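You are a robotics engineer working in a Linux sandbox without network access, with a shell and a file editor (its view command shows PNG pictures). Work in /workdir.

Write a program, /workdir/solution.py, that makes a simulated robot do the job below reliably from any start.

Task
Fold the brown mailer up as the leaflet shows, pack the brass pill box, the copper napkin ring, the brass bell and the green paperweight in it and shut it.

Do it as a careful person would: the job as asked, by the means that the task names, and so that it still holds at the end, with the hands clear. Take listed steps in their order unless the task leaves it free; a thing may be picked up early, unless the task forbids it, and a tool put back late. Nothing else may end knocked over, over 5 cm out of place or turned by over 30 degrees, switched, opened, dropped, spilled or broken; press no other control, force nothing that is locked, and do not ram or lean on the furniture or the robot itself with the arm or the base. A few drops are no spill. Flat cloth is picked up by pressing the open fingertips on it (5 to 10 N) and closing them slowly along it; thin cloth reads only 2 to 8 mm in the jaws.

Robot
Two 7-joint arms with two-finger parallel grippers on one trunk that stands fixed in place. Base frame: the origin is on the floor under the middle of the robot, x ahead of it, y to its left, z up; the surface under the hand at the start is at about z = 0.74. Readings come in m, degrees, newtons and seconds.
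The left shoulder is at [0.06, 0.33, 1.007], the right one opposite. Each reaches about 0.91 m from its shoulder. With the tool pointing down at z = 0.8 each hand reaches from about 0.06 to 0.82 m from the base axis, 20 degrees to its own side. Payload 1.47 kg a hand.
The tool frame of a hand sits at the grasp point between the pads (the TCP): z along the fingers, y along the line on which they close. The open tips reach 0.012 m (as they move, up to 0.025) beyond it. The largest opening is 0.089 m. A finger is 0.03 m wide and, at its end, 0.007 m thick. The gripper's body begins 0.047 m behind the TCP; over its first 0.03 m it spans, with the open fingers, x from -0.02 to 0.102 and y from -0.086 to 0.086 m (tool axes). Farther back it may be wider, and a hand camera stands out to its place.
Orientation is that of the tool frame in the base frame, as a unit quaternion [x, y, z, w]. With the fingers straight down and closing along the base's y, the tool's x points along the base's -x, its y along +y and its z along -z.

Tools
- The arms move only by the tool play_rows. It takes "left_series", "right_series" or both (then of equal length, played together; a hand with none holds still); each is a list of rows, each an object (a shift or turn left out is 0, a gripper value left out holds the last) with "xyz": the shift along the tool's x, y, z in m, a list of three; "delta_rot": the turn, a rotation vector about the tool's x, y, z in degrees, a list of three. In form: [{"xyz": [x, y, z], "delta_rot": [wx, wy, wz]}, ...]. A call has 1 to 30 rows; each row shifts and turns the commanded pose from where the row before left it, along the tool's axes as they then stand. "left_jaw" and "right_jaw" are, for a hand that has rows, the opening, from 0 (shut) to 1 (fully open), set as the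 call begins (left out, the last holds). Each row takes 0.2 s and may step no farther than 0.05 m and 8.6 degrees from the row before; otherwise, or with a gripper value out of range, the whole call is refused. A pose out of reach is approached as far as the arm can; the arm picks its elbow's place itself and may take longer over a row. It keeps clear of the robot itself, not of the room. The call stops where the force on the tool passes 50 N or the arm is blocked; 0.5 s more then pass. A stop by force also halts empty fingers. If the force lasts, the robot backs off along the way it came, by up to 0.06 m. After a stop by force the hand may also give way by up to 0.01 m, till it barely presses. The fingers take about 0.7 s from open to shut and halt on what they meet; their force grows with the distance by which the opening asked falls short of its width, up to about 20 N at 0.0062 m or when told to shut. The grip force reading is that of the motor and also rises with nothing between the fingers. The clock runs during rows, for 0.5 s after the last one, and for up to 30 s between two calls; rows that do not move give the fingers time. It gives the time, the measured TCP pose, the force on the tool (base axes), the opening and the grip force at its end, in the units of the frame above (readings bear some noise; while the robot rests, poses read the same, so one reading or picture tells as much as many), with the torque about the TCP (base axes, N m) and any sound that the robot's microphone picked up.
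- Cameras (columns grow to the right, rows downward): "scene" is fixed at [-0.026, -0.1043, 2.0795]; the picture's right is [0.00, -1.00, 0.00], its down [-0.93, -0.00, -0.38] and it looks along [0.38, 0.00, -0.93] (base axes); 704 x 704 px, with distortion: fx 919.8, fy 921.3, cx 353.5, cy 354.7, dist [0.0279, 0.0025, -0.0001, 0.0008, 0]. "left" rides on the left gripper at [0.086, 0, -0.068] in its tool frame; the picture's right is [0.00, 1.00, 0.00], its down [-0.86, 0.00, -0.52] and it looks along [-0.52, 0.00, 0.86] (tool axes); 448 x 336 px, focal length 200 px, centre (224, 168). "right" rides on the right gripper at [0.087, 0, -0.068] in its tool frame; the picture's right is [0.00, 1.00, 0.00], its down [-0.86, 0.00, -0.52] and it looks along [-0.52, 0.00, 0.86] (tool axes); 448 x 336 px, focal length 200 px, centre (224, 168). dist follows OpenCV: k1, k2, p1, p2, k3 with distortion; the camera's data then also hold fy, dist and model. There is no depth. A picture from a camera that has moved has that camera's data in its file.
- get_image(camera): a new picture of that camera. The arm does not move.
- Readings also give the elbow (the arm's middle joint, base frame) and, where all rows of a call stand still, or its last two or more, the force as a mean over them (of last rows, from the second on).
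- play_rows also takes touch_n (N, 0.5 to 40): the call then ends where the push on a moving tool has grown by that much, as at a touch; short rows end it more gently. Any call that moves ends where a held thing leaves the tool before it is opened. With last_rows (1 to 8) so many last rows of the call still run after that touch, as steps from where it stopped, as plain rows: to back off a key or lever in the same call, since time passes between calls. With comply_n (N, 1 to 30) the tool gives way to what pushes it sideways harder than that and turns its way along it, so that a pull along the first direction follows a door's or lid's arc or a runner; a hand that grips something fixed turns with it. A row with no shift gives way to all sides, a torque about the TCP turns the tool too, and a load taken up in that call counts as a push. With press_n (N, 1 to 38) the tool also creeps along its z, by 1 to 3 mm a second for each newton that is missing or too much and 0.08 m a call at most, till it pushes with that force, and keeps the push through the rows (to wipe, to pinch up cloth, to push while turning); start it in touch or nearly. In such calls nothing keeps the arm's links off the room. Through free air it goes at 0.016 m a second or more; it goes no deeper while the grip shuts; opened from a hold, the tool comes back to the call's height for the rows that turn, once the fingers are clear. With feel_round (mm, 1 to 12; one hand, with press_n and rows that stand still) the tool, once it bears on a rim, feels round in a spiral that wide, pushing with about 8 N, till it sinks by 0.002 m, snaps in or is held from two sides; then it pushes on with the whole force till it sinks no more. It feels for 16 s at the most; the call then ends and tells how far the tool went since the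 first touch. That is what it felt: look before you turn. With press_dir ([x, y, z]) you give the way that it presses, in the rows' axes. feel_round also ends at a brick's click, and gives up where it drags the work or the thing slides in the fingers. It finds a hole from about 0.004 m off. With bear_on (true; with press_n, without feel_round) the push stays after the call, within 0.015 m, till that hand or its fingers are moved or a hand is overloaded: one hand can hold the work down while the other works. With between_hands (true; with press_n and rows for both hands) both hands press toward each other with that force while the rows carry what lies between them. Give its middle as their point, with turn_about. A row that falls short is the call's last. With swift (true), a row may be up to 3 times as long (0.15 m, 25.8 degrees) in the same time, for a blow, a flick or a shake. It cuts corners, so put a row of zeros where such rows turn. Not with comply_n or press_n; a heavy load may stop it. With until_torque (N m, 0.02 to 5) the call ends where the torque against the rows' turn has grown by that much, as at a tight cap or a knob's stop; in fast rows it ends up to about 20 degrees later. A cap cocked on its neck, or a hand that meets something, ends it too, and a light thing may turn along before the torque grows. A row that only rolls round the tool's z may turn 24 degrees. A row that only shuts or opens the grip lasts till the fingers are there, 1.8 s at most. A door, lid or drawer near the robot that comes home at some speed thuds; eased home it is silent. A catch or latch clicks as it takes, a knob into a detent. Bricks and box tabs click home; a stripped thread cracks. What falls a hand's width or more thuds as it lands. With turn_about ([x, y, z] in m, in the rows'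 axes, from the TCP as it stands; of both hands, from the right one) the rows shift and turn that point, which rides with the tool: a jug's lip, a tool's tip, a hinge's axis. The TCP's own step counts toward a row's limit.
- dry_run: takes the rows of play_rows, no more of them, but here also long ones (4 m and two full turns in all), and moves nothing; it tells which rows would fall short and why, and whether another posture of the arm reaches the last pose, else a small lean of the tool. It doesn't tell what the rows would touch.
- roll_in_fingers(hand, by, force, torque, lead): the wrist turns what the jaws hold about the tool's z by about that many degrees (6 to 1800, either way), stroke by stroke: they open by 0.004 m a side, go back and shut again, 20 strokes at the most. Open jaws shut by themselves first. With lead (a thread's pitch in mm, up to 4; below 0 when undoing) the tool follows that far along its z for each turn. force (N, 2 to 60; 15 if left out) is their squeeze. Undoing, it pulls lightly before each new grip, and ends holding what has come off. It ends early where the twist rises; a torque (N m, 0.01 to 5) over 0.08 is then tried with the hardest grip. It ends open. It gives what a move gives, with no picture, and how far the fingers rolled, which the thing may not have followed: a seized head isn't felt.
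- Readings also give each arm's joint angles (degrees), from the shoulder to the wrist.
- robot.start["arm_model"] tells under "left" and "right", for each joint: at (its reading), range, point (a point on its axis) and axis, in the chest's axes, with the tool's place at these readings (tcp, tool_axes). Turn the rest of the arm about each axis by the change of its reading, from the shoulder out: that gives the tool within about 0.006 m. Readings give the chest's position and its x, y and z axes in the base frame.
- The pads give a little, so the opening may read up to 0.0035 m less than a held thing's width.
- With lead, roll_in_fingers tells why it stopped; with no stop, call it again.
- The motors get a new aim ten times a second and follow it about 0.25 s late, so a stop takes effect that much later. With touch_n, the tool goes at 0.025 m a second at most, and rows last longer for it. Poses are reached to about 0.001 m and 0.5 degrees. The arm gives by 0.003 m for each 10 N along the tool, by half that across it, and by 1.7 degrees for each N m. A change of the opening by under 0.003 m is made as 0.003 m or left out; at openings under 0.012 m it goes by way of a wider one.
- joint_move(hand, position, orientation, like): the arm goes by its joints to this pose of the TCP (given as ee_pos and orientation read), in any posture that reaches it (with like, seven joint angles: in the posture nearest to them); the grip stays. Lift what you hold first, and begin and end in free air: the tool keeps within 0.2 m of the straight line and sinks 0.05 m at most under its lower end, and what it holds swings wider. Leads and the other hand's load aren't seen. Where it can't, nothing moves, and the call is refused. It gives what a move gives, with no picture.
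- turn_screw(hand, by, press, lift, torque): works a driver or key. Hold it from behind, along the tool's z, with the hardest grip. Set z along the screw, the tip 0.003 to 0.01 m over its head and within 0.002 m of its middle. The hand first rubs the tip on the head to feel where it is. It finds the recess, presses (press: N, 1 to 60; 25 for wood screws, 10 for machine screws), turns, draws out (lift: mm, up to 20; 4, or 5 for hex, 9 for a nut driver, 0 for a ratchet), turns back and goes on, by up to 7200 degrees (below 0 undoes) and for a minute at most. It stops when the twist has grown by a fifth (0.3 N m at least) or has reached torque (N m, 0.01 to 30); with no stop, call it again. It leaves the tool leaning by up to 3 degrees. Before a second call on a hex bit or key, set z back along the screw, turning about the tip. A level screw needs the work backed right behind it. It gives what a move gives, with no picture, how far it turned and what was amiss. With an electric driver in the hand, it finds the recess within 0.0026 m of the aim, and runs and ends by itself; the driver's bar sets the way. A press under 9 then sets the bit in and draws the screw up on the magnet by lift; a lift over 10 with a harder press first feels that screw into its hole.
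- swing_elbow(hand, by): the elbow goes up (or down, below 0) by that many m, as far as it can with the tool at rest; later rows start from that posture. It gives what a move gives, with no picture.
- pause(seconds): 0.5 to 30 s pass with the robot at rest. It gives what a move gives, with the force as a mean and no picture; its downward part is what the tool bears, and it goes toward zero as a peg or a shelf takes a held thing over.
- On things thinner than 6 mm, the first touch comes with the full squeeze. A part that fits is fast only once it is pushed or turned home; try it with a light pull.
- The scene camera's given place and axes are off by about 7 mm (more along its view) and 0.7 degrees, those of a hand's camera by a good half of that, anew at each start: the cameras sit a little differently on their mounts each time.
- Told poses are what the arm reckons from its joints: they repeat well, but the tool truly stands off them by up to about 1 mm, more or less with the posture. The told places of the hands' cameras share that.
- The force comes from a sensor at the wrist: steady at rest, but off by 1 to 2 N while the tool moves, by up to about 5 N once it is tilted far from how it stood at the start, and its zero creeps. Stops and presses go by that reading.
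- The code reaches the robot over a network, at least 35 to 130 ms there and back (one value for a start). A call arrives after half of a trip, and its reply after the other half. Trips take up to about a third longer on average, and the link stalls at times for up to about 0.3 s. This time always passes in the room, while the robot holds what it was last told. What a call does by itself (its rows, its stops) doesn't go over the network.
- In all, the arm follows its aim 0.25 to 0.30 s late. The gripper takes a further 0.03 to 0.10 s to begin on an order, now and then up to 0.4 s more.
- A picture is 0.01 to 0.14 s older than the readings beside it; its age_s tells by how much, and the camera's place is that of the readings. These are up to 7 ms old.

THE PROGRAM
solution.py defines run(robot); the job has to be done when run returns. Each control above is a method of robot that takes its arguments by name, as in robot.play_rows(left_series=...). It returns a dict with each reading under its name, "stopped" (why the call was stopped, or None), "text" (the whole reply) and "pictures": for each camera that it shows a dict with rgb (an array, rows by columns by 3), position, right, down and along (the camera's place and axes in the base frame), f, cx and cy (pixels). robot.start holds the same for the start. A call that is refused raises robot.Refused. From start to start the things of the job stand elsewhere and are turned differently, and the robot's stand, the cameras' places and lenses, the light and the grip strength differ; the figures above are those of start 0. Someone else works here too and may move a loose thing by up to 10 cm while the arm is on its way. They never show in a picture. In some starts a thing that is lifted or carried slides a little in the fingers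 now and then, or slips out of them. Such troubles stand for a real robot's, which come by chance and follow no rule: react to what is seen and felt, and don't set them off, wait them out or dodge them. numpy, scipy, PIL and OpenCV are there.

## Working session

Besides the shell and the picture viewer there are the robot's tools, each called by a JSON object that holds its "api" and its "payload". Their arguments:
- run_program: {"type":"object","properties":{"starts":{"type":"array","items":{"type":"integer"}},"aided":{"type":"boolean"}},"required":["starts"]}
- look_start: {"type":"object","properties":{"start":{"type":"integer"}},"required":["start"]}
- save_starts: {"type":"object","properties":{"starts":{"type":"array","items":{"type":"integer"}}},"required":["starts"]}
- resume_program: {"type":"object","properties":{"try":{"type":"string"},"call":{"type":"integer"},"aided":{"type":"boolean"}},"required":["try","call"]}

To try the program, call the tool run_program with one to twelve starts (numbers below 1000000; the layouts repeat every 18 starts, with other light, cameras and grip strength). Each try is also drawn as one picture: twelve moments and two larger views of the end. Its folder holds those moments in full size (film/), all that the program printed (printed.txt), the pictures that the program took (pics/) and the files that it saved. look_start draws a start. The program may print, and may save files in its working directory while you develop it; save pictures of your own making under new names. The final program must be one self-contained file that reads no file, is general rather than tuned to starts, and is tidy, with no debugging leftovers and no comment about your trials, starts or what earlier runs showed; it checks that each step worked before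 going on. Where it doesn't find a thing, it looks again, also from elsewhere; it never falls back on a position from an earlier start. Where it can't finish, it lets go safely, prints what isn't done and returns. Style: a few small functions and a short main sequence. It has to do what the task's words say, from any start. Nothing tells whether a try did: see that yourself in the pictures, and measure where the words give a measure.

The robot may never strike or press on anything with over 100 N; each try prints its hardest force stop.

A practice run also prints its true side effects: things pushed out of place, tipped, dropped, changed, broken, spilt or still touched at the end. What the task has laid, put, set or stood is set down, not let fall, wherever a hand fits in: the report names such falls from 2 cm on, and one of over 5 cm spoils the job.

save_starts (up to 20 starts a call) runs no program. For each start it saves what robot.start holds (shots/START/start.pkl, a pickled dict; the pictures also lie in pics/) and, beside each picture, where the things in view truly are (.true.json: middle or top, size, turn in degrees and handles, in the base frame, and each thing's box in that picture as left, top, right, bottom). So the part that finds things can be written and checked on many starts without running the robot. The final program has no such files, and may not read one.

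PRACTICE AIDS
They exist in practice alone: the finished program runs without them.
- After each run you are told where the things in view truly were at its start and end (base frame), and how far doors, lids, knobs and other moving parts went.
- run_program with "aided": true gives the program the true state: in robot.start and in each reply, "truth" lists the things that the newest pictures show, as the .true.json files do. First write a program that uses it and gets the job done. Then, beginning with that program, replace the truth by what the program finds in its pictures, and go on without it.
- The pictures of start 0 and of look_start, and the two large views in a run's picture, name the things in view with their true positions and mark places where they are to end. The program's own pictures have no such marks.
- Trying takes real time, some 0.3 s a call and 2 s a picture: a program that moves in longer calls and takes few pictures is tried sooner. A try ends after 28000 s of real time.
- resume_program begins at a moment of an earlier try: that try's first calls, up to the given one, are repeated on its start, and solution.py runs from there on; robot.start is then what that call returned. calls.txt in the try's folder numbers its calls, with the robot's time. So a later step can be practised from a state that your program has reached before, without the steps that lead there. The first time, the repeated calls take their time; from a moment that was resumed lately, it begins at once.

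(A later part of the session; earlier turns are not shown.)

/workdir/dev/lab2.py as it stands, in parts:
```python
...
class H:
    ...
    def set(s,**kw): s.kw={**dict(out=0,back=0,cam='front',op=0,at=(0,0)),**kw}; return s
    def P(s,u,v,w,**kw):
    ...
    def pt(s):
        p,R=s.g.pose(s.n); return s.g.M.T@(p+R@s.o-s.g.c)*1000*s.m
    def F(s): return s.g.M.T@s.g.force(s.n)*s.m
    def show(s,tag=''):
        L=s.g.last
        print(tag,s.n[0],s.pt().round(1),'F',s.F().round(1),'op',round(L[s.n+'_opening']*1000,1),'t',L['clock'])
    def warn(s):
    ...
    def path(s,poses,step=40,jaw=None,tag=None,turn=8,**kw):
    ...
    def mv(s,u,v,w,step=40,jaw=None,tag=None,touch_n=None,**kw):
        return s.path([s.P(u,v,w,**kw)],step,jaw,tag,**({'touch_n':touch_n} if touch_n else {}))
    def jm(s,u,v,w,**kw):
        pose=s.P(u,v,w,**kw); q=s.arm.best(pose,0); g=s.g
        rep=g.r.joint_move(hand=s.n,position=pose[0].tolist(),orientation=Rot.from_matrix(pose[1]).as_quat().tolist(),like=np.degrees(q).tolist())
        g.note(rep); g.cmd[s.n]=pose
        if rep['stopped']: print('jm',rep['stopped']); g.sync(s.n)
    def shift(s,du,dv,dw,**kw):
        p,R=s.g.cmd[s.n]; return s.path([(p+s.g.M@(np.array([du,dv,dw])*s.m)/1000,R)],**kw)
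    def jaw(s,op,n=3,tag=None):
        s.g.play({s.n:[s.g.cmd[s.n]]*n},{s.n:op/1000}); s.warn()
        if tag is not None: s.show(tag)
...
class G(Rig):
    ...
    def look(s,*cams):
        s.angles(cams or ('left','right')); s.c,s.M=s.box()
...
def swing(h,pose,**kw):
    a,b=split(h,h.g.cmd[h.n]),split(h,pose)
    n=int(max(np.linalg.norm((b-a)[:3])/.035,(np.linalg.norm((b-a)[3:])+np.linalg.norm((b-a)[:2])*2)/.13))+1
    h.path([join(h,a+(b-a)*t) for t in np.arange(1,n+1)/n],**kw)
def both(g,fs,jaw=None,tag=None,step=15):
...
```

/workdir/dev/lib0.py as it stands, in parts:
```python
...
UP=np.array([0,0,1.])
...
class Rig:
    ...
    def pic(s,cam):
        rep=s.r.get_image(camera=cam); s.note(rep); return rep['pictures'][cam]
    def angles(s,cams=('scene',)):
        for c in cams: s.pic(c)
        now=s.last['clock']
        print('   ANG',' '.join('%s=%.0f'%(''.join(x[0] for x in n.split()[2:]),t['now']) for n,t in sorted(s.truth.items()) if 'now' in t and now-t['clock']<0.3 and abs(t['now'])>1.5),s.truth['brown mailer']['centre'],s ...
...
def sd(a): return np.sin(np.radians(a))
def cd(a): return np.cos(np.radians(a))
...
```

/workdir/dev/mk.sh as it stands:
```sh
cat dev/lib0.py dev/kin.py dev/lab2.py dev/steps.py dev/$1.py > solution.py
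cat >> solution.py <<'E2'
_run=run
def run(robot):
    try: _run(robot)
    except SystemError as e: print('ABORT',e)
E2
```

View /tmp/m.png

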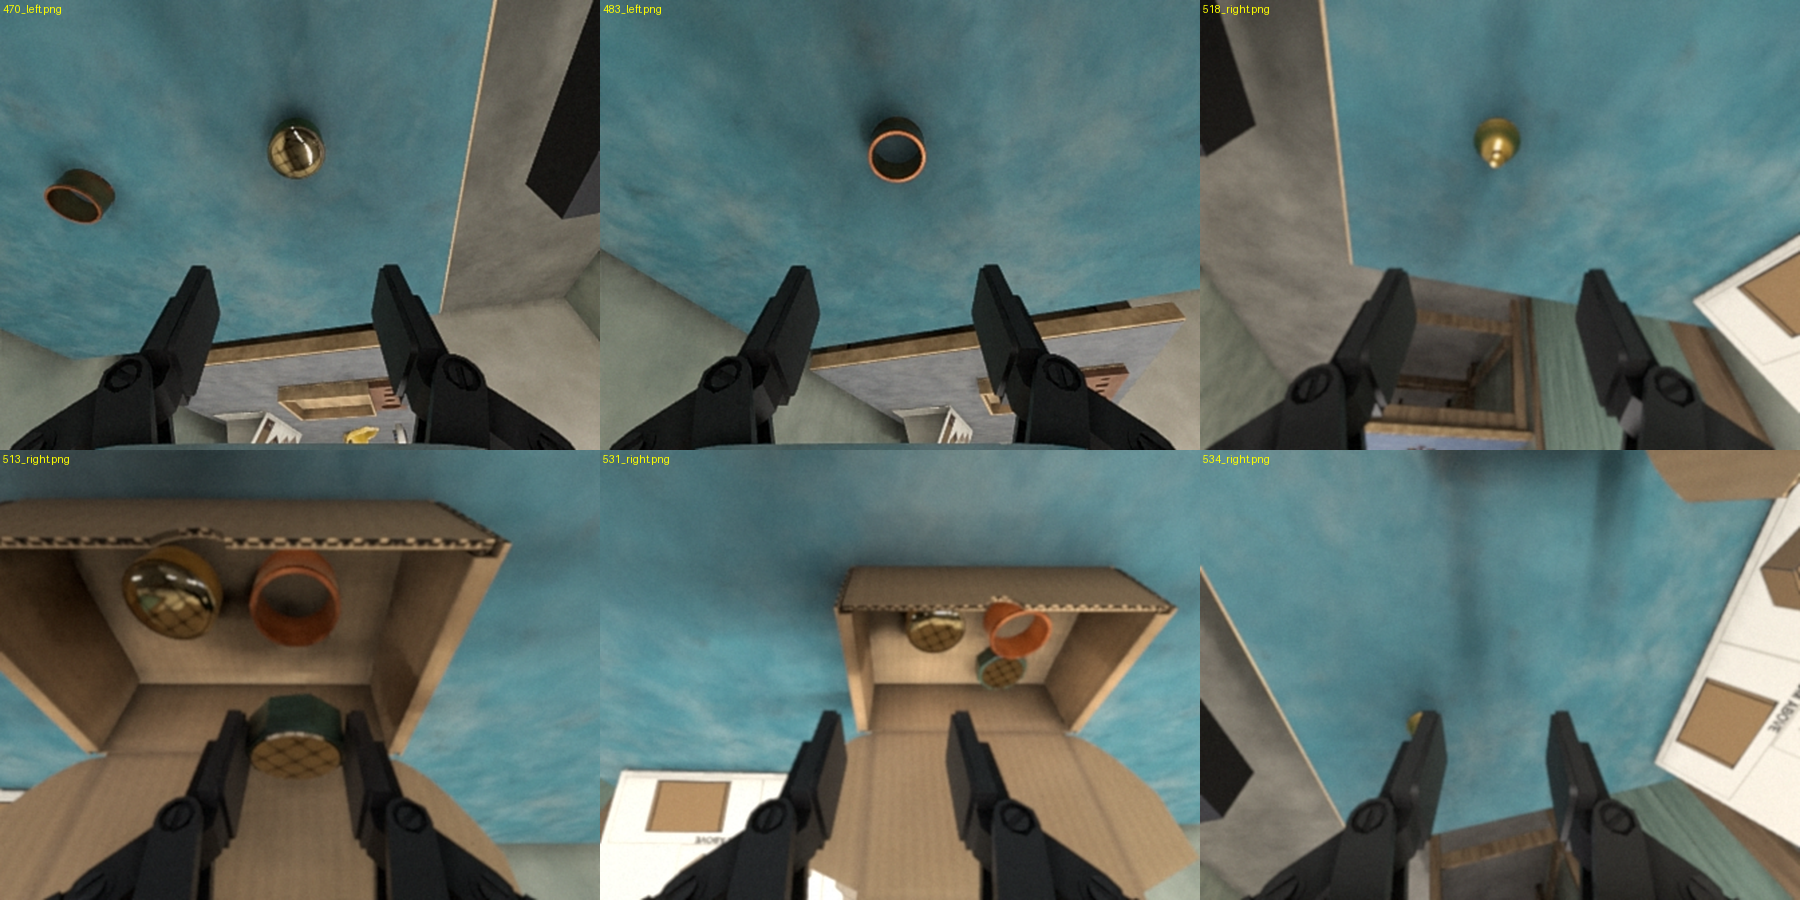

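```bash
cd /workdir; cat > dev/e16.py <<'E'
def run(robot):
    g=G(robot); A=g.R; A.set(op=42); A.P(0,0,0)
    g.pic('right'); p0,R0=g.cmd['right']
    def at(h,**k): A.path([(p0+UP*(h-6.5)/1000,R0)],**k)
    def shake():
        p,R=g.cmd['right']; A.path([(p+(0,.1,0),R@Rot.from_euler('z',20,degrees=True).as_matrix()),(p,R)]*2,tag='shake'); g.pic('right'); print(g.truth['brass bell'],A.pt())
    for h,op in ((3.2,0),(6.5,0),(26,0)):
        print('---',h,op)
        at(h); A.jaw(op,5,tag='grip'); g.pic('right'); at(h+15,tag='up'); shake(); at(h,step=5,tag='down'); A.jaw(60)
E
sh dev/mk.sh e16
```

```text
(no output)
```

{"api": "resume_program", "payload": {"try": "058_start17", "call": 466, "aided": true}}

```text
start 17: the program ran to its end; ended at 411 s after 8 calls; force stops 1, the hardest at 61 N; side effects: ware bell is still touched; picture: runs/059_start17/film.png
truly, at the start (base frame, m): brown mailer middle [0.475, -0.036, 0.741], turned -85.0 degrees; brass pill box middle [0.407, 0.306, 0.751], turned 72.0 degrees; brown mailer inside top [0.479, -0.036, 0.743], turned -85.0 degrees; copper napkin ring middle [0.607, 0.298, 0.753], turned 92.0 degrees; brass bell middle [0.394, -0.298, 0.756], turned -61.0 degrees; green paperweight middle [0.634, -0.183, 0.749], turned 23.0 degrees; brown mailer left inner wall middle [0.459, 0.15, 0.741], turned to 0.0 degrees (shut 90.0, open 0.0); brown mailer left wall top middle [0.461, 0.118, 0.741], turned to 0.0 degrees (shut 90.0, open 0.0); brown mailer left outer wall middle [0.464, 0.086, 0.741], turned to -0.0 degrees (shut 90.0, open 0.0); brown mailer left back ear middle [0.551, 0.087, 0.741], turned to 0.0 degrees (shut 90.0, open 0.0); brown mailer left front ear middle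 [0.378, 0.072, 0.741], turned to -0.0 degrees (shut 90.0, open 0.0); brown mailer right front ear middle [0.398, -0.16, 0.741], turned to -0.0 degrees (shut 90.0, open 0.0); brown mailer right wall top middle [0.488, -0.191, 0.741], turned to 0.0 degrees (shut 90.0, open 0.0); brown mailer right inner wall middle [0.491, -0.222, 0.741], turned to 0.0 degrees (shut 90.0, open 0.0); brown mailer right outer wall middle [0.485, -0.159, 0.741], turned to -0.0 degrees (shut 90.0, open 0.0); brown mailer left lid wing middle [0.641, 0.082, 0.741], turned to 0.0 degrees (shut 90.0, open 0.0)
truly, at the end (base frame, m): brown mailer middle [0.488, -0.046, 0.741], turned -91.0 degrees; brass pill box middle [0.468, -0.077, 0.754], turned -3.0 degrees; brown mailer inside top [0.492, -0.046, 0.743], turned -91.0 degrees; copper napkin ring middle [0.469, -0.015, 0.756], turned 20.0 degrees; brass bell middle [0.396, -0.38, 0.757], turned -37.0 degrees; green paperweight middle [0.515, -0.015, 0.752], turned -175.0 degrees; brown mailer left lid wing middle [0.553, 0.056, 0.858], turned to -3.6 degrees (shut 90.0, open 0.0); brown mailer left wall top middle [0.489, 0.044, 0.8], turned to 90.3 degrees (shut 90.0, open 0.0); brown mailer left outer wall middle [0.489, 0.048, 0.771], turned to 89.5 degrees (shut 90.0, open 0.0); brown mailer left inner wall middle [0.489, 0.04, 0.771], turned to 89.0 degrees (shut 90.0, open 0.0); brown mailer tuck flap middle [0.553, -0.047, 0.94], turned to -1.2 degrees (shut 90.0, open 0.0); brown mailer right outer wall middle [0.486, -0.14, 0.771], turned to 89.5 degrees (shut 90.0, open 0.0); brown mailer lid middle [0.549, -0.047, 0.857], turned to -1.1 degrees (shut 90.0, open 0.0); brown mailer right wall top middle [0.486, -0.136, 0.8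], turned to 90.1 degrees (shut 90.0, open 0.0); brown mailer right inner wall middle [0.486, -0.132, 0.771], turned to 89.2 degrees (shut 90.0, open 0.0); brown mailer front wall middle [0.428, -0.045, 0.77], turned to 89.0 degrees (shut 90.0, open 0.0)
truly, parts that move: brown mailer left inner wall turns from 90 (shut) to 0 (open) degrees: 0 at the start, 0 to 89 on the way, 89 at the end; brown mailer left wall top turns from 90 (shut) to 0 (open) degrees: 0 at the start, 0 to 90.3 on the way, 90.3 at the end; brown mailer left outer wall turns from 90 (shut) to 0 (open) degrees: -0 at the start, -0 to 89.5 on the way, 89.5 at the end; brown mailer left back ear turns from 90 (shut) to 0 (open) degrees: 0 at the start, 0 to 0 on the way, 0 at the end; brown mailer left front ear turns from 90 (shut) to 0 (open) degrees: -0 at the start, -0 to 89.5 on the way, 89.5 at the end; brown mailer right front ear turns from 90 (shut) to 0 (open) degrees: -0 at the start, -0 to -0 on the way, -0 at the end; brown mailer right wall top turns from 90 (shut) to 0 (open) degrees: 0 at the start, 0 to 90.1 on the way, 90.1 at the end; brown mailer right inner wall turns from 90 (shut) to 0 (open) degrees: 0 at the start, 0 to 89.2 on the way, 89.2 at the end
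--- 3.2 0
grip r [332.6 -88.9   5.3] F [-1.1 -1.1  4.3] op 34.5 t 405.1
   stopped: stopped in row 1 (right hand): the held thing left the tool; the commanded pose is now the
up r [332.  -87.8  22.5] F [-0.7 -0.7  7. ] op 10.7 t 406.4
shake r [330.3 -88.6  21.9] F [-3.3  0.   6.1] op 10.4 t 409.4
{'name': 'brass bell', 'centre': [0.395, -0.38, 0.756], 'size': [0.038, 0.038, 0.033], 'yaw': -37.0, 'tilt': 0, 'foot_top_z': [0.74, 0.773], 'clock': 409.4} [330.2516 -88.5889  21.9431]
   stopped: stopped in row 5 (right hand): the force on the tool passed its limit at 61 N (the reading
ABORT force
```

```bash
cd /workdir; ls runs/059_start17/pics | grep png; python3 - <<'E'
from PIL import Image
import glob
f=sorted(glob.glob('/workdir/runs/059_start17/pics/*right.png'))
W=Image.new('RGB',(500*len(f),500))
for i,x in enumerate(f): W.paste(Image.open(x).crop((164,150,284,270)).resize((500,500),Image.BICUBIC),(500*i,0))
W.save('/tmp/m.png')
E
sed -i 's/for h,op in ((3.2,0),(6.5,0),(26,0)):/for h,op in ((28,0),(26,0),(24,0)):/' dev/e16.py; sh dev/mk.sh e16
```

```text
522_right.png
526_right.png
529_right.png
```

View /tmp/m.png

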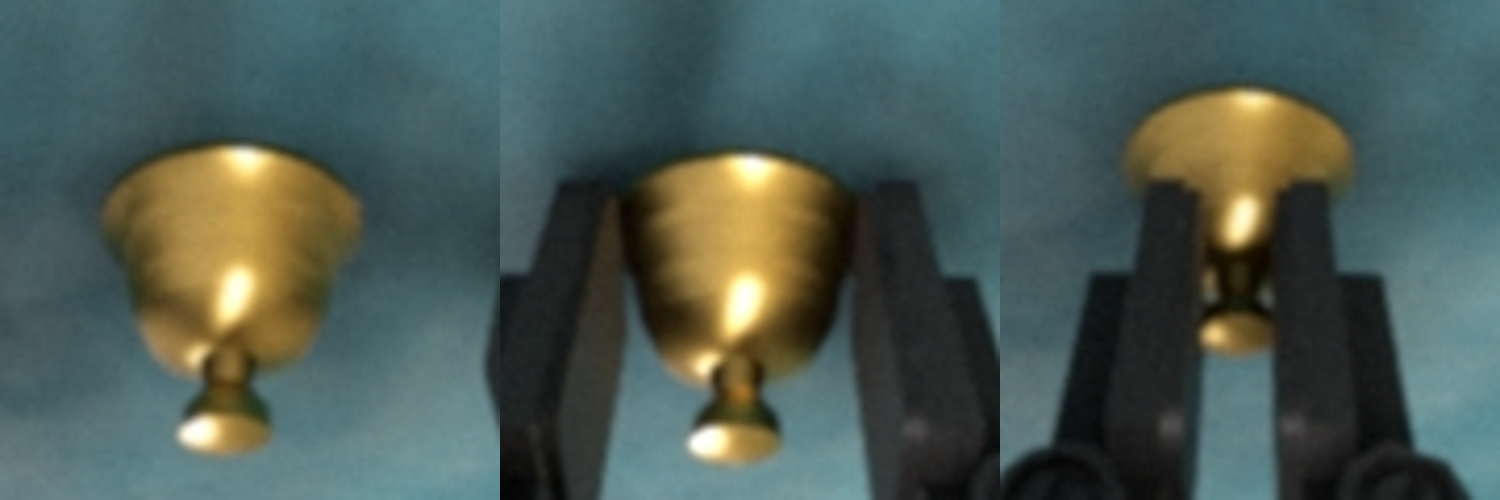

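{"api": "resume_program", "payload": {"try": "058_start17", "call": 466, "aided": true}}

```text
start 17: the program ran to its end; ended at 433 s after 25 calls; force stops 0; side effects: none; picture: runs/060_start17/film.png
truly, at the start (base frame, m): brown mailer middle [0.475, -0.036, 0.741], turned -85.0 degrees; brass pill box middle [0.407, 0.306, 0.751], turned 72.0 degrees; brown mailer inside top [0.479, -0.036, 0.743], turned -85.0 degrees; copper napkin ring middle [0.607, 0.298, 0.753], turned 92.0 degrees; brass bell middle [0.394, -0.298, 0.756], turned -61.0 degrees; green paperweight middle [0.634, -0.183, 0.749], turned 23.0 degrees; brown mailer left inner wall middle [0.459, 0.15, 0.741], turned to 0.0 degrees (shut 90.0, open 0.0); brown mailer left wall top middle [0.461, 0.118, 0.741], turned to 0.0 degrees (shut 90.0, open 0.0); brown mailer left outer wall middle [0.464, 0.086, 0.741], turned to -0.0 degrees (shut 90.0, open 0.0); brown mailer left back ear middle [0.551, 0.087, 0.741], turned to 0.0 degrees (shut 90.0, open 0.0); brown mailer left front ear middle [0.378, 0.072, 0.741], turned to -0.0 degrees (shut 90.0, open 0.0); brown mailer right front ear middle [0.398, -0.16, 0.741], turned to -0.0 degrees (shut 90.0, open 0.0); brown mailer right wall top middle [0.488, -0.191, 0.741], turned to 0.0 degrees (shut 90.0, open 0.0); brown mailer right inner wall middle [0.491, -0.222, 0.741], turned to 0.0 degrees (shut 90.0, open 0.0); brown mailer right outer wall middle [0.485, -0.159, 0.741], turned to -0.0 degrees (shut 90.0, open 0.0); brown mailer left lid wing middle [0.641, 0.082, 0.741], turned to 0.0 degrees (shut 90.0, open 0.0)
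truly, at the end (base frame, m): brown mailer middle [0.488, -0.046, 0.741], turned -91.0 degrees; brass pill box middle [0.468, -0.077, 0.754], turned -3.0 degrees; brown mailer inside top [0.492, -0.046, 0.743], turned -91.0 degrees; copper napkin ring middle [0.469, -0.015, 0.756], turned 20.0 degrees; brass bell middle [0.393, -0.377, 0.756], turned -60.0 degrees; green paperweight middle [0.515, -0.015, 0.752], turned -175.0 degrees; brown mailer left lid wing middle [0.553, 0.056, 0.858], turned to -3.6 degrees (shut 90.0, open 0.0); brown mailer left wall top middle [0.489, 0.044, 0.8], turned to 90.3 degrees (shut 90.0, open 0.0); brown mailer left outer wall middle [0.489, 0.048, 0.771], turned to 89.5 degrees (shut 90.0, open 0.0); brown mailer left inner wall middle [0.489, 0.04, 0.771], turned to 89.0 degrees (shut 90.0, open 0.0); brown mailer tuck flap middle [0.553, -0.047, 0.94], turned to -1.2 degrees (shut 90.0, open 0.0); brown mailer lid middle [0.549, -0.047, 0.857], turned to -1.1 degrees (shut 90.0, open 0.0); brown mailer right outer wall middle [0.486, -0.14, 0.771], turned to 89.5 degrees (shut 90.0, open 0.0); brown mailer right wall top middle [0.486, -0.136, 0.8], turned to 90.1 degrees (shut 90.0, open 0.0); brown mailer right inner wall middle [0.486, -0.132, 0.771], turned to 89.2 degrees (shut 90.0, open 0.0); brown mailer front wall middle [0.428, -0.045, 0.77], turned to 89.0 degrees (shut 90.0, open 0.0)
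truly, parts that move: brown mailer left inner wall turns from 90 (shut) to 0 (open) degrees: 0 at the start, 0 to 89 on the way, 89 at the end; brown mailer left wall top turns from 90 (shut) to 0 (open) degrees: 0 at the start, 0 to 90.3 on the way, 90.3 at the end; brown mailer left outer wall turns from 90 (shut) to 0 (open) degrees: -0 at the start, -0 to 89.5 on the way, 89.5 at the end; brown mailer left back ear turns from 90 (shut) to 0 (open) degrees: 0 at the start, 0 to 0 on the way, 0 at the end; brown mailer left front ear turns from 90 (shut) to 0 (open) degrees: -0 at the start, -0 to -0 on the way, -0 at the end; brown mailer right front ear turns from 90 (shut) to 0 (open) degrees: -0 at the start, -0 to -0 on the way, -0 at the end; brown mailer right wall top turns from 90 (shut) to 0 (open) degrees: 0 at the start, 0 to 90.1 on the way, 90.1 at the end; brown mailer right inner wall turns from 90 (shut) to 0 (open) degrees: 0 at the start, 0 to 89.2 on the way, 89.2 at the end
--- 28 0
grip r [332.7 -89.8  27.4] F [-0.7 -0.3 -0.4] op 10.7 t 405.3
up r [332.5 -89.9  42.8] F [-0.7 -0.3 -1.1] op 10.7 t 406.2
shake r [332.1 -89.4  42.5] F [-0.7 -0.6 -0.9] op 10.7 t 410.0
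{'name': 'brass bell', 'centre': [0.393, -0.377, 0.771], 'size': [0.038, 0.038, 0.033], 'yaw': -60.0, 'tilt': 0, 'foot_top_z': [0.755, 0.788], 'clock': 410.0} [332.143  -89.4125  42.4617]
down r [332.4 -88.7  27.8] F [-0.6 -0.5 -0.8] op 10.7 t 411.4
--- 26 0
grip r [332.2 -88.8  25.6] F [-0.5 -0.5 -0.2] op 10.7 t 415.9
up r [332.6 -89.7  41. ] F [-0.6 -0.4 -1.1] op 10.7 t 416.8
shake r [332.2 -89.2  40.4] F [-0.8 -0.8 -1. ] op 10.7 t 419.8
{'name': 'brass bell', 'centre': [0.393, -0.376, 0.771], 'size': [0.038, 0.038, 0.033], 'yaw': -60.0, 'tilt': 0, 'foot_top_z': [0.755, 0.788], 'clock': 419.8} [332.2211 -89.2137  40.4431]
down r [332.4 -88.9  25.6] F [-0.6 -0.4 -0.1] op 10.7 t 421.2
--- 24 0
grip r [332.3 -89.1  23.4] F [-0.6 -0.6 -0.1] op 10.7 t 425.6
up r [332.3 -89.3  38.5] F [-0.7 -0.4 -1. ] op 10.7 t 427.2
shake r [333.2 -90.1  37.8] F [-0.7 -0.8 -0.7] op 10.7 t 430.2
{'name': 'brass bell', 'centre': [0.392, -0.377, 0.771], 'size': [0.038, 0.038, 0.033], 'yaw': -60.0, 'tilt': 0, 'foot_top_z': [0.754, 0.787], 'clock': 430.2} [333.2006 -90.0871  37.7576]
down r [332.9 -89.4  23.3] F [-0.8 -0.8  1.1] op 10.7 t 431.6
```

```bash
cd /workdir
cat >> dev/steps.py <<'E'
def fork(h,al,e,op=3,be=33,w=130,v0=61):
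    d=np.array([cd(al),-sd(al),0])
    return h.P(*(np.array([81.5,v0,w+(e-14)*np.tan(np.radians(be))])+e*d),ax=cd(be)*d+sd(be)*UP,cam=UP,op=op,pad=None,at=(0,0))
def crimp(h,al,op,r=38,be=30,w=140,v0=61,back=0):
    return h.P(81.5+r*cd(al)+2*sd(al)+back,v0-r*sd(al)+2*cd(al)+(6 if al<90 else 0),w,ax=(cd(be),0,sd(be)),cam=UP,op=op,pad=(0,-1),at=(15,0))
def wings(g):
    cams=['left','right','scene']
    for h in(g.L,g.R): swing(h,fork(h,0,85,40),jaw=40)
    both(g,[lambda h:fork(h,0,14)]); both(g,[lambda h:fork(h,0,14)]*4,jaw=0,tag='pinch')
    for a in(30,60,85):
        both(g,[lambda h,b=b:fork(h,b,14) for b in(a-20,a-10,a)],tag=a); g.angles(cams)
    both(g,[lambda h,b=b:fork(h,b,14) for b in(75,65,55,45)]); both(g,[lambda h:fork(h,45,14)]*2,jaw=30)
    both(g,[lambda h:fork(h,45,70),lambda h:crimp(h,35,50,back=35)]); g.angles(cams)
    both(g,[lambda h:crimp(h,35,50,back=35)],jaw=50)
    both(g,[lambda h,b=b:crimp(h,b,50) for b in range(35,116,10)],tag=115); g.angles(cams)
    for a in (130,145,160,175):
        op=38*sd(a)+4.5
        both(g,[lambda h:crimp(h,a,op)],jaw=op,tag=a); g.angles(cams)
    for a in (150,125):
        op=38*sd(a)+4.5
        both(g,[lambda h:crimp(h,a,op)],jaw=op)
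    both(g,[lambda h:crimp(h,100,op),lambda h:crimp(h,100,op,back=60)]); g.look(*cams)
E
cat > dev/e17.py <<'E'
def run(robot):
    g=G(robot); A=g.R; A.set(cam='front',back=-13,op=42); A.P(0,0,0)
    A.shift(0,0,20.5); A.jaw(0,4); A.shift(0,0,120); swing(A,A.P(60,-35,135)); A.path([A.P(31,15,100),A.P(31,27,75),A.P(31,27,35),A.P(31,27,30)],step=15); A.jaw(30)
    A.path([A.P(31,27,75),A.P(60,-35,135)]); swing(A,A.P(220,-40,150,cam='in')); g.look('left','right','scene')
    wings(g)
E
sh dev/mk.sh e17
```

```text
(no output)
```

{"api": "resume_program", "payload": {"try": "058_start17", "call": 466, "aided": true}}

```text
start 17: the program ran to its end; ended at 454 s after 60 calls; force stops 0; side effects: none; picture: runs/061_start17/film.png
truly, at the start (base frame, m): brown mailer middle [0.475, -0.036, 0.741], turned -85.0 degrees; brass pill box middle [0.407, 0.306, 0.751], turned 72.0 degrees; brown mailer inside top [0.479, -0.036, 0.743], turned -85.0 degrees; copper napkin ring middle [0.607, 0.298, 0.753], turned 92.0 degrees; brass bell middle [0.394, -0.298, 0.756], turned -61.0 degrees; green paperweight middle [0.634, -0.183, 0.749], turned 23.0 degrees; brown mailer left inner wall middle [0.459, 0.15, 0.741], turned to 0.0 degrees (shut 90.0, open 0.0); brown mailer left wall top middle [0.461, 0.118, 0.741], turned to 0.0 degrees (shut 90.0, open 0.0); brown mailer left outer wall middle [0.464, 0.086, 0.741], turned to -0.0 degrees (shut 90.0, open 0.0); brown mailer left back ear middle [0.551, 0.087, 0.741], turned to 0.0 degrees (shut 90.0, open 0.0); brown mailer left front ear middle [0.378, 0.072, 0.741], turned to -0.0 degrees (shut 90.0, open 0.0); brown mailer right front ear middle [0.398, -0.16, 0.741], turned to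 -0.0 degrees (shut 90.0, open 0.0); brown mailer right wall top middle [0.488, -0.191, 0.741], turned to 0.0 degrees (shut 90.0, open 0.0); brown mailer right inner wall middle [0.491, -0.222, 0.741], turned to 0.0 degrees (shut 90.0, open 0.0); brown mailer right outer wall middle [0.485, -0.159, 0.741], turned to -0.0 degrees (shut 90.0, open 0.0); brown mailer left lid wing middle [0.641, 0.082, 0.741], turned to 0.0 degrees (shut 90.0, open 0.0)
truly, at the end (base frame, m): brown mailer middle [0.489, -0.044, 0.741], turned -91.0 degrees; brass pill box middle [0.462, -0.075, 0.754], turned -4.0 degrees; brown mailer inside top [0.493, -0.044, 0.743], turned -91.0 degrees; copper napkin ring middle [0.464, -0.013, 0.756], turned 21.0 degrees; brass bell middle [0.51, -0.075, 0.759], turned 10.0 degrees; green paperweight middle [0.513, -0.013, 0.752], turned -175.0 degrees; brown mailer left lid wing middle [0.527, 0.036, 0.858], turned to 91.8 degrees (shut 90.0, open 0.0); brown mailer right lid wing middle [0.523, -0.126, 0.858], turned to 91.4 degrees (shut 90.0, open 0.0); brown mailer left wall top middle [0.491, 0.046, 0.8], turned to 90.2 degrees (shut 90.0, open 0.0); brown mailer right wall top middle [0.487, -0.134, 0.8], turned to 90.0 degrees (shut 90.0, open 0.0); brown mailer left outer wall middle [0.491, 0.049, 0.771], turned to 89.5 degrees (shut 90.0, open 0.0); brown mailer right outer wall middle [0.487, -0.138, 0.771], turned to 89.5 degrees (shut 90.0, open 0.0); brown mailer left inner wall middle [0.491, 0.042, 0.771], turned to 89.0 degrees (shut 90.0, open 0.0); brown mailer right inner wall middle [0.487, -0.131, 0.771], turned to 89.3 degrees (shut 90.0, open 0.0); brown mailer left front ear middle [0.458, 0.047, 0.769], turned to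 89.5 degrees (shut 90.0, open 0.0); brown mailer right front ear middle [0.454, -0.134, 0.769], turned to 89.5 degrees (shut 90.0, open 0.0)
truly, parts that move: brown mailer left inner wall turns from 90 (shut) to 0 (open) degrees: 0 at the start, 0 to 89 on the way, 89 at the end; brown mailer left wall top turns from 90 (shut) to 0 (open) degrees: 0 at the start, 0 to 90.3 on the way, 90.2 at the end; brown mailer left outer wall turns from 90 (shut) to 0 (open) degrees: -0 at the start, -0 to 89.5 on the way, 89.5 at the end; brown mailer left back ear turns from 90 (shut) to 0 (open) degrees: 0 at the start, 0 to 89.5 on the way, 89.5 at the end; brown mailer left front ear turns from 90 (shut) to 0 (open) degrees: -0 at the start, -0 to 89.5 on the way, 89.5 at the end; brown mailer right front ear turns from 90 (shut) to 0 (open) degrees: -0 at the start, -0 to 89.5 on the way, 89.5 at the end; brown mailer right wall top turns from 90 (shut) to 0 (open) degrees: 0 at the start, 0 to 90.1 on the way, 90 at the end; brown mailer right inner wall turns from 90 (shut) to 0 (open) degrees: 0 at the start, 0 to 89.3 on the way, 89.3 at the end
   ANG liw=89 llw=-4 low=90 lwt=90 riw=89 row=90 rwt=90 [0.488, -0.046, 0.741] -91.0 0
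pinch l [ 94.9  61.1 129.7] F [-0.  -0.6  0.8] op 3.2 t 427.2
pinch r [ 94.8  60.3 130.6] F [-0.2 -0.5  0.4] op 2.9 t 427.2
30 l [ 93.5  54.2 129.6] F [-0.7  0.7 -0.6] op 3.2 t 429.0
30 r [ 93.9  53.3 130.4] F [-0.2 -0.8  0.6] op 3.2 t 429.0
   ANG lbe=90 liw=89 llw=30 low=90 lwt=90 rbe=90 riw=89 rlw=29 row=90 rwt=90 [0.489, -0.045, 0.742] -91.0 0
60 l [ 88.6  48.6 129.2] F [ 0.3 -0.2 -0.6] op 2.9 t 430.9
60 r [ 88.7  48.4 130.3] F [ 1.7 -0.4  0.2] op 3.2 t 430.9
   ANG lbe=90 liw=89 llw=60 low=90 lwt=90 rbe=90 rlw=60 row=90 rwt=90 [0.489, -0.046, 0.742] -91.0 0
85 l [ 83.9  47.  129.7] F [ 2.8 -0.1 -0.2] op 3.2 t 433.5
85 r [ 82.9  45.9 130.9] F [ 3.6 -0.8  0.1] op 2.9 t 433.5
   ANG lbe=90 liw=89 llw=83 low=90 lwt=90 rbe=90 riw=89 rlw=84 rwt=90 [0.49, -0.046, 0.742] -91.0 0
   resync left [ 0.0039 -0.0006 -0.0002]
   ANG lbe=90 lfe=90 liw=89 llw=42 low=90 lwt=90 rbe=90 rfe=90 riw=89 rlw=42 row=90 rwt=90 [0.489, -0.045, 0.741] -91.0 0
115 l [ 67.6  26.1 139.5] F [ 1.7  0.3 -0.5] op 49.9 t 444.4
115 r [ 67.4  24.7 141. ] F [ 1.4 -0.7  0.9] op 49.9 t 444.4
   ANG liw=89 llw=118 low=90 lwt=90 rbe=90 riw=89 rlw=120 row=90 rwt=90 [0.483, -0.046, 0.741] -92.0 0
130 l [ 58.8  31.3 139.5] F [ 1.2 -0.  -0.4] op 33.9 t 445.9
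130 r [ 59.   29.7 140.3] F [ 1.2 -1.   0. ] op 33.1 t 445.9
   ANG lbe=90 liw=89 llw=127 low=90 lwt=90 l=-3 rbe=90 riw=89 rlw=129 rwt=90 [0.484, -0.047, 0.741] -92.0 0
145 l [ 51.4  38.3 139.4] F [ 1.2  0.2 -0.4] op 26.4 t 446.8
145 r [ 51.7  36.4 140.8] F [ 1.2 -1.   0.6] op 26.4 t 446.8
   ANG lbe=90 liw=89 llw=142 low=90 lwt=90 l=-2 rbe=90 rlw=142 rwt=90 [0.486, -0.046, 0.741] -92.0 0
160 l [ 46.5  46.8 139.5] F [ 1.  -0.5 -0.1] op 16.8 t 448.3
160 r [ 47.3  44.7 140.9] F [2.  0.3 0.5] op 17.1 t 448.3
   ANG lbe=90 liw=89 llw=159 low=90 lwt=90 rbe=90 rlw=157 rwt=90 [0.488, -0.046, 0.741] -92.0 0
175 l [ 45.3  57.1 139.5] F [ 3.2 -1.6  0.6] op 8.7 t 449.8
175 r [ 45.1  55.3 141. ] F [3.4 0.6 0.3] op 8.1 t 449.8
   ANG lbe=90 liw=89 llw=172 low=90 lwt=90 rbe=90 rlw=172 rwt=90 [0.489, -0.044, 0.741] -92.0 0
   ANG lbe=90 lfe=90 liw=89 llw=92 low=90 lwt=90 rbe=90 rfe=90 riw=89 rlw=91 row=90 rwt=90 [0.489, -0.044, 0.741] -91.0 0
```

```bash
cd /workdir; tail -1 runs/061_start17/calls.txt
cat >> dev/steps.py <<'E'
def ridge(ph): return np.array([0,59-114.6*cd(ph),59.5+114.6*sd(ph)])
def tuck_pose(h,b,r=16,op=3,dz=0,ph=91):
    d=np.array([0,-cd(ph-b),sd(ph-b)])
    return h.P(*(ridge(ph)+r*d+UP*dz),ax=d,cam=(1,0,0),op=op,pad=None,at=(0,0))
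def straddle(h,ph,b,lam,op,r=35,dz=0):
    d=np.array([0,-cd(ph-b),sd(ph-b)]); n=np.array([0,sd(ph-b),cd(ph-b)])
    return h.P(*(ridge(ph)+r*d+1.5*n+UP*dz+(0,6*(b<90),0)),ax=(0,-sd(lam),cd(lam)),cam=(1,0,0),op=op,pad=(0,-1),at=(0,0))
def tuck(g,B):
    cams=['left','right','scene']
    swing(B,B.P(150,20,260,cam='out',ax=UP),jaw=40)
    B.path([tuck_pose(B,0,80),tuck_pose(B,0,16)]); B.jaw(0,4,tag='pinch')
    B.path([tuck_pose(B,0,dz=-3)],tag='pre')
    for a in(25,50,75):
        B.path([tuck_pose(B,b,dz=-3) for b in(a-16,a-8,a)],tag=a); g.angles(cams)
    B.path([tuck_pose(B,b) for b in(65,55,45,38)]); B.jaw(30); B.path([tuck_pose(B,38,70),straddle(B,91,30,0,50,dz=35)]); g.look(*cams)
def shut(g,B):
    cams=['left','right','scene']
    B.jaw(46)
    B.path([straddle(B,91,b,0,46) for b in range(30,111,10)],tag=110); g.angles(cams)
    B.path([straddle(B,91,122,-10,34)],jaw=34,tag=122); g.angles(cams)
    for ph in(80,70,60,50,40,30,22):
        B.path([straddle(B,ph,120,np.interp(ph,(22,91),(43,-10)),34)],tag=ph); g.angles(cams)
E
cat > dev/e18.py <<'E'
def run(robot):
    g=G(robot); A=g.R; B=g.L; g.look('left','right','scene')
    swing(A,A.P(200,0,130,cam='in',out=60)); swing(B,B.P(200,20,200,cam='in'))
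    tuck(g,B); shut(g,B)
E
sh dev/mk.sh e18
```

```text
526 454.1 s get_image
```

{"api": "resume_program", "payload": {"try": "061_start17", "call": 526, "aided": true}}

```text
start 17: the program ran to its end; ended at 465 s after 7 calls; force stops 0; side effects: none; picture: runs/062_start17/film.png
truly, at the start (base frame, m): brown mailer middle [0.475, -0.036, 0.741], turned -85.0 degrees; brass pill box middle [0.407, 0.306, 0.751], turned 72.0 degrees; brown mailer inside top [0.479, -0.036, 0.743], turned -85.0 degrees; copper napkin ring middle [0.607, 0.298, 0.753], turned 92.0 degrees; brass bell middle [0.394, -0.298, 0.756], turned -61.0 degrees; green paperweight middle [0.634, -0.183, 0.749], turned 23.0 degrees; brown mailer left inner wall middle [0.459, 0.15, 0.741], turned to 0.0 degrees (shut 90.0, open 0.0); brown mailer left wall top middle [0.461, 0.118, 0.741], turned to 0.0 degrees (shut 90.0, open 0.0); brown mailer left outer wall middle [0.464, 0.086, 0.741], turned to -0.0 degrees (shut 90.0, open 0.0); brown mailer left back ear middle [0.551, 0.087, 0.741], turned to 0.0 degrees (shut 90.0, open 0.0); brown mailer left front ear middle [0.378, 0.072, 0.741], turned to -0.0 degrees (shut 90.0, open 0.0); brown mailer right front ear middle [0.398, -0.16, 0.741], turned to -0.0 degrees (shut 90.0, open 0.0); brown mailer right wall top middle [0.488, -0.191, 0.741], turned to 0.0 degrees (shut 90.0, open 0.0); brown mailer right inner wall middle [0.491, -0.222, 0.741], turned to 0.0 degrees (shut 90.0, open 0.0); brown mailer right outer wall middle [0.485, -0.159, 0.741], turned to -0.0 degrees (shut 90.0, open 0.0); brown mailer left lid wing middle [0.641, 0.082, 0.741], turned to 0.0 degrees (shut 90.0, open 0.0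)
truly, at the end (base frame, m): brown mailer middle [0.489, -0.044, 0.741], turned -91.0 degrees; brass pill box middle [0.462, -0.075, 0.754], turned -4.0 degrees; brown mailer inside top [0.493, -0.044, 0.743], turned -91.0 degrees; copper napkin ring middle [0.464, -0.013, 0.756], turned 21.0 degrees; brass bell middle [0.51, -0.075, 0.759], turned 10.0 degrees; green paperweight middle [0.513, -0.013, 0.752], turned -175.0 degrees; brown mailer tuck flap middle [0.544, -0.045, 0.94], turned to -1.2 degrees (shut 90.0, open 0.0); brown mailer right lid wing middle [0.523, -0.126, 0.858], turned to 91.4 degrees (shut 90.0, open 0.0); brown mailer right wall top middle [0.487, -0.134, 0.8], turned to 90.0 degrees (shut 90.0, open 0.0); brown mailer lid middle [0.546, -0.045, 0.857], turned to 1.5 degrees (shut 90.0, open 0.0); brown mailer right outer wall middle [0.487, -0.138, 0.771], turned to 89.5 degrees (shut 90.0, open 0.0); brown mailer right inner wall middle [0.487, -0.131, 0.771], turned to 89.3 degrees (shut 90.0, open 0.0); brown mailer left lid wing middle [0.527, 0.036, 0.858], turned to 91.8 degrees (shut 90.0, open 0.0); brown mailer right front ear middle [0.454, -0.134, 0.769], turned to 89.5 degrees (shut 90.0, open 0.0); brown mailer left wall top middle [0.491, 0.046, 0.8], turned to 90.2 degrees (shut 90.0, open 0.0); brown mailer back wall middle [0.548, -0.045, 0.771], turned to 90.2 degrees (shut 90.0, open 0.0)
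truly, parts that move: brown mailer left inner wall turns from 90 (shut) to 0 (open) degrees: 0 at the start, 0 to 89 on the way, 89 at the end; brown mailer left wall top turns from 90 (shut) to 0 (open) degrees: 0 at the start, 0 to 90.3 on the way, 90.2 at the end; brown mailer left outer wall turns from 90 (shut) to 0 (open) degrees: -0 at the start, -0 to 89.5 on the way, 89.5 at the end; brown mailer left back ear turns from 90 (shut) to 0 (open) degrees: 0 at the start, 0 to 0 on the way, 0 at the end; brown mailer left front ear turns from 90 (shut) to 0 (open) degrees: -0 at the start, -0 to 89.5 on the way, 89.5 at the end; brown mailer right front ear turns from 90 (shut) to 0 (open) degrees: -0 at the start, -0 to 89.5 on the way, 89.5 at the end; brown mailer right wall top turns from 90 (shut) to 0 (open) degrees: 0 at the start, 0 to 90.1 on the way, 90 at the end; brown mailer right inner wall turns from 90 (shut) to 0 (open) degrees: 0 at the start, 0 to 89.3 on the way, 89.3 at the end
   ANG bw=90 lfe=90 liw=89 llw=92 low=90 lwt=90 rfe=90 riw=89 rlw=91 row=90 rwt=90 [0.489, -0.044, 0.741] -91.0 0
   resync left [-0.0014  0.0127  0.0634]
     ! left hand out of reach, approached as far as the arm can: row 4 (row 4: joint 1 at its end (1 is at the shoulder); short by 0.014 m and 0.0 degrees)
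ABORT reach
```

```bash
cd /workdir; python3 - <<'E'
import pickle
s=pickle.load(open('shots/17/start.pkl','rb'))
for h in('left','right'):
    m=s['arm_model'][h]
    for k in m: print(h,k,m[k])
E
sed -i "s/'t',L\['clock'\])/'t',L['clock'],np.round(L[s.n+'_joint angles']).astype(int))/" dev/lab2.py
cat > dev/e18.py <<'E'
def run(robot):
    g=G(robot); A=g.R; B=g.L; g.look('left','right','scene'); A.show(); B.show()
    swing(A,A.P(200,0,130,cam='in',out=60),tag='a'); swing(B,B.P(200,20,200,cam='in'),tag='b')
    swing(B,B.P(200,20,280,cam='out',ax=UP),tag='c'); B.jm(200,20,280,cam='out',ax=UP); B.show()
    tuck(g,B); shut(g,B)
E
sh dev/mk.sh e18
```

```text
left at [33.7, -7.35, -17.54, 121.22, -2.42, 65.79, -162.74]
left range [[-175.0, 175.0], [-116.0, 118.0], [-175.0, 175.0], [-3.0, 181.0], [-175.0, 175.0], [-95.0, 178.0], [-175.0, 175.0]]
left point [[0.06, 0.33, 0.0], [0.06, 0.33, 0.0], [0.0288, 0.3508, 0.2906], [0.0789, 0.3364, 0.297], [0.4085, 0.2373, 0.2273], [0.4085, 0.2373, 0.2273], [0.4811, 0.2147, 0.1304]]
left axis [[0.0, 0.0, -1.0], [0.5549, 0.8319, 0.0], [0.1065, -0.071, -0.9918], [0.2804, 0.9591, -0.0386], [-0.871, 0.2711, 0.4096], [0.2972, 0.9548, 0.0], [-0.0005, 0.0002, 1.0]]
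left slides [False, False, False, False, False, False, False]
left tcp [0.4812, 0.2146, -0.0194]
left tool_axes [[-1.0, 0.0006, -0.0005], [0.0006, 1.0, -0.0002], [0.0005, -0.0002, -1.0]]
right at [79.45, -33.76, -46.5, 122.68, -24.01, 82.67, -138.49]
right range [[-175.0, 175.0], [-116.0, 118.0], [-175.0, 175.0], [-3.0, 181.0], [-175.0, 175.0], [-95.0, 178.0], [-175.0, 175.0]]
right point [[0.06, -0.33, 0.0], [0.06, -0.33, 0.0], [0.0302, -0.4901, 0.2436], [0.0731, -0.4675, 0.2637], [0.3553, -0.2602, 0.2905], [0.3553, -0.2602, 0.2905], [0.4124, -0.2099, 0.1935]]
right axis [[0.0, 0.0, 1.0], [-0.9831, 0.183, 0.0], [-0.1017, -0.5463, 0.8314], [-0.5663, 0.7189, 0.4031], [0.7434, 0.6567, -0.1269], [-0.6621, 0.7494, -0.0006], [0.0009, 0.0, -1.0]]
right slides [False, False, False, False, False, False, False]
right tcp [0.4125, -0.2099, 0.0437]
right tool_axes [[-1.0, 0.0008, -0.0009], [0.0008, 1.0, 0.0], [0.0009, 0.0, -1.0]]
```

{"api": "resume_program", "payload": {"try": "061_start17", "call": 526, "aided": true}}

```text
start 17: the program ran to its end; ended at 479 s after 20 calls; force stops 0; side effects: order box flap is still touched; picture: runs/063_start17/film.png
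truly, at the start (base frame, m): brown mailer middle [0.475, -0.036, 0.741], turned -85.0 degrees; brass pill box middle [0.407, 0.306, 0.751], turned 72.0 degrees; brown mailer inside top [0.479, -0.036, 0.743], turned -85.0 degrees; copper napkin ring middle [0.607, 0.298, 0.753], turned 92.0 degrees; brass bell middle [0.394, -0.298, 0.756], turned -61.0 degrees; green paperweight middle [0.634, -0.183, 0.749], turned 23.0 degrees; brown mailer left inner wall middle [0.459, 0.15, 0.741], turned to 0.0 degrees (shut 90.0, open 0.0); brown mailer left wall top middle [0.461, 0.118, 0.741], turned to 0.0 degrees (shut 90.0, open 0.0); brown mailer left outer wall middle [0.464, 0.086, 0.741], turned to -0.0 degrees (shut 90.0, open 0.0); brown mailer left back ear middle [0.551, 0.087, 0.741], turned to 0.0 degrees (shut 90.0, open 0.0); brown mailer left front ear middle [0.378, 0.072, 0.741], turned to -0.0 degrees (shut 90.0, open 0.0); brown mailer right front ear middle [0.398, -0.16, 0.741], turned to -0.0 degrees (shut 90.0, open 0.0); brown mailer right wall top middle [0.488, -0.191, 0.741], turned to 0.0 degrees (shut 90.0, open 0.0); brown mailer right inner wall middle [0.491, -0.222, 0.741], turned to 0.0 degrees (shut 90.0, open 0.0); brown mailer right outer wall middle [0.485, -0.159, 0.741], turned to -0.0 degrees (shut 90.0, open 0.0); brown mailer left lid wing middle [0.641, 0.082, 0.741], turned to 0.0 degrees (shut 90.0, open 0.0)
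truly, at the end (base frame, m): brown mailer middle [0.507, -0.044, 0.741], turned -91.0 degrees; brass pill box middle [0.473, -0.075, 0.754], turned -3.0 degrees; brown mailer inside top [0.511, -0.044, 0.743], turned -91.0 degrees; copper napkin ring middle [0.475, -0.013, 0.756], turned 21.0 degrees; brass bell middle [0.523, -0.075, 0.759], turned 10.0 degrees; green paperweight middle [0.527, -0.013, 0.752], turned -175.0 degrees; brown mailer tuck flap middle [0.527, -0.045, 0.922], turned to 61.0 degrees (shut 90.0, open 0.0); brown mailer lid middle [0.558, -0.045, 0.856], turned to 7.5 degrees (shut 90.0, open 0.0); brown mailer left lid wing middle [0.538, 0.037, 0.855], turned to 91.7 degrees (shut 90.0, open 0.0); brown mailer right lid wing middle [0.535, -0.126, 0.855], turned to 91.3 degrees (shut 90.0, open 0.0); brown mailer right wall top middle [0.505, -0.134, 0.8], turned to 90.0 degrees (shut 90.0, open 0.0); brown mailer left wall top middle [0.508, 0.046, 0.8], turned to 90.2 degrees (shut 90.0, open 0.0); brown mailer back wall middle [0.566, -0.045, 0.771], turned to 90.1 degrees (shut 90.0, open 0.0); brown mailer right outer wall middle [0.505, -0.138, 0.771], turned to 89.5 degrees (shut 90.0, open 0.0); brown mailer front wall middle [0.447, -0.043, 0.77], turned to 89.4 degrees (shut 90.0, open 0.0); brown mailer right front ear middle [0.472, -0.134, 0.769], turned to 89.5 degrees (shut 90.0, open 0.0)
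truly, parts that move: brown mailer left inner wall turns from 90 (shut) to 0 (open) degrees: 0 at the start, 0 to 89 on the way, 89 at the end; brown mailer left wall top turns from 90 (shut) to 0 (open) degrees: 0 at the start, 0 to 90.2 on the way, 90.2 at the end; brown mailer left outer wall turns from 90 (shut) to 0 (open) degrees: -0 at the start, -0 to 89.5 on the way, 89.5 at the end; brown mailer left back ear turns from 90 (shut) to 0 (open) degrees: 0 at the start, 0 to 0 on the way, 0 at the end; brown mailer left front ear turns from 90 (shut) to 0 (open) degrees: -0 at the start, -0 to 89.5 on the way, 89.5 at the end; brown mailer right front ear turns from 90 (shut) to 0 (open) degrees: -0 at the start, -0 to 89.5 on the way, 89.5 at the end; brown mailer right wall top turns from 90 (shut) to 0 (open) degrees: 0 at the start, 0 to 90 on the way, 90 at the end; brown mailer right inner wall turns from 90 (shut) to 0 (open) degrees: 0 at the start, 0 to 89.3 on the way, 89.3 at the end
   ANG lfe=90 liw=89 llw=92 low=90 lwt=90 rfe=90 riw=89 rlw=91 row=90 rwt=90 [0.489, -0.044, 0.741] -91.0 0
 r [167.   39.1 139.2] F [-0.1 -0.4  0.3] op 35.7 t 454.1 [  99  -70 -100  128  -12   42  -88]
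 l [163.6  40.2 138.2] F [-0.4  0.2 -0.3] op 35.7 t 454.1 [ 118  -52 -106  127   20   34 -105]
a r [200.2   0.9 130.2] F [-0.2 -0.4  0.1] op 35.7 t 456.0 [ 87 -69 -98 133 -12  49 -90]
b l [199.4  20.4 200.8] F [-0.1  0.   0.1] op 35.7 t 458.6 [ 134  -10 -109  113  -10   64  -62]
c l [199.1  21.4 280.6] F [ 0.5 -0.  -0.1] op 35.7 t 464.2 [ 144   -3 -122  102   -2   76  112]
 l [199.7  20.  280. ] F [ 0.2 -0.   0.1] op 35.7 t 467.1 [ 44   1 -23 103   1  76 110]
pinch l [ -0.2  61.2 190.6] F [-0.2  0.   0. ] op 2.9 t 471.8 [ 45  31 -11  77   7  74 123]
pre l [ -0.2  62.1 190.6] F [ 0.7 -0.1  4. ] op 2.9 t 472.6 [ 45  31 -11  77   6  73 123]
25 l [ -0.1  54.4 188.8] F [-0.  -1.3  4.4] op 2.9 t 474.2 [ 59  16 -18 108 -16  41 143]
   ANG bw=90 llw=92 lwt=90 l=3 rfe=90 riw=89 rlw=91 row=90 rwt=90 tf=20 [0.496, -0.044, 0.741] -91.0 0
50 l [ -0.3  48.9 184.4] F [ 0.3 -0.9  3.9] op 2.9 t 476.9 [119  42 -78 127  11   9 137]
   ANG bw=90 llw=92 lwt=90 l=7 rfe=90 riw=89 rlw=91 row=90 rwt=90 tf=42 [0.504, -0.044, 0.741] -91.0 0
     ! left hand out of reach, approached as far as the arm can: row 5 (row 5: the arm would meet the robot's body; short by 0.003 m and 4.0 degrees)
ABORT reach
```

```bash
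cd /workdir
cat >> dev/steps.py <<'E'
def tuck_pose(h,b,far=0,op=3,be=25,ph=89):
    d=np.array([0,-cd(ph-b),sd(ph-b)]); ax=cd(be)*np.array([1,0,0])+sd(be)*d
    return h.P(*(ridge(ph)+17*d+(48,0,0)+far*ax),ax=ax,cam=-d,op=op,pad=None,at=(0,0))
def hold_wall(g,A,N=18):
    A.set(cam='out',out=25,op=60).jm(190,0,190); A.path([A.P(125,0,100),A.P(102,0,66)],jaw=60); A.mv(102,0,55,step=5,tag='wall')
    for want in(N*.8,N): A.shift(*((A.F()-(0,0,want))*(.3,.3,.45)),tag='held')
def tuck(g,B):
    cams=['left','right','scene']
    B.set(cam='out',out=50).jm(190,40,240)
    B.path([tuck_pose(B,0,70)],jaw=40); B.path([tuck_pose(B,0)]); B.jaw(0,4,tag='pinch')
    for a in(30,55,80):
        B.path([tuck_pose(B,b) for b in(a-16,a-8,a)],tag=a); g.angles(cams)
    B.path([tuck_pose(B,b) for b in(70,60,50,40)]); B.jaw(20); B.path([tuck_pose(B,40,70)]); g.look(*cams)
def shut(g,B):
    cams=['left','right','scene']
    B.path([B.P(110,30,240,out=20),straddle(B,89,30,0,50,dz=35)],jaw=46)
    B.path([straddle(B,89,b,0,46) for b in range(30,111,10)],tag=110); g.angles(cams)
    for ph,lam in((89,-5),(80,-5),(70,-5),(60,0),(50,5),(40,10),(30,15),(22,20)):
        op=(35*sd(118)+2.2)/sd(ph+lam)
        B.path([straddle(B,ph,118,lam,op)],jaw=op,tag=ph); g.angles(cams)
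E
cat > dev/e18.py <<'E'
def run(robot):
    g=G(robot); A=g.R; B=g.L; g.look('left','right','scene')
    both(g,[lambda h:h.P(220,20,200,cam='in',out=30,back=0,ax=None)],step=40)
    hold_wall(g,A)
    tuck(g,B); shut(g,B)
E
sh dev/mk.sh e18
```

```text
(no output)
```

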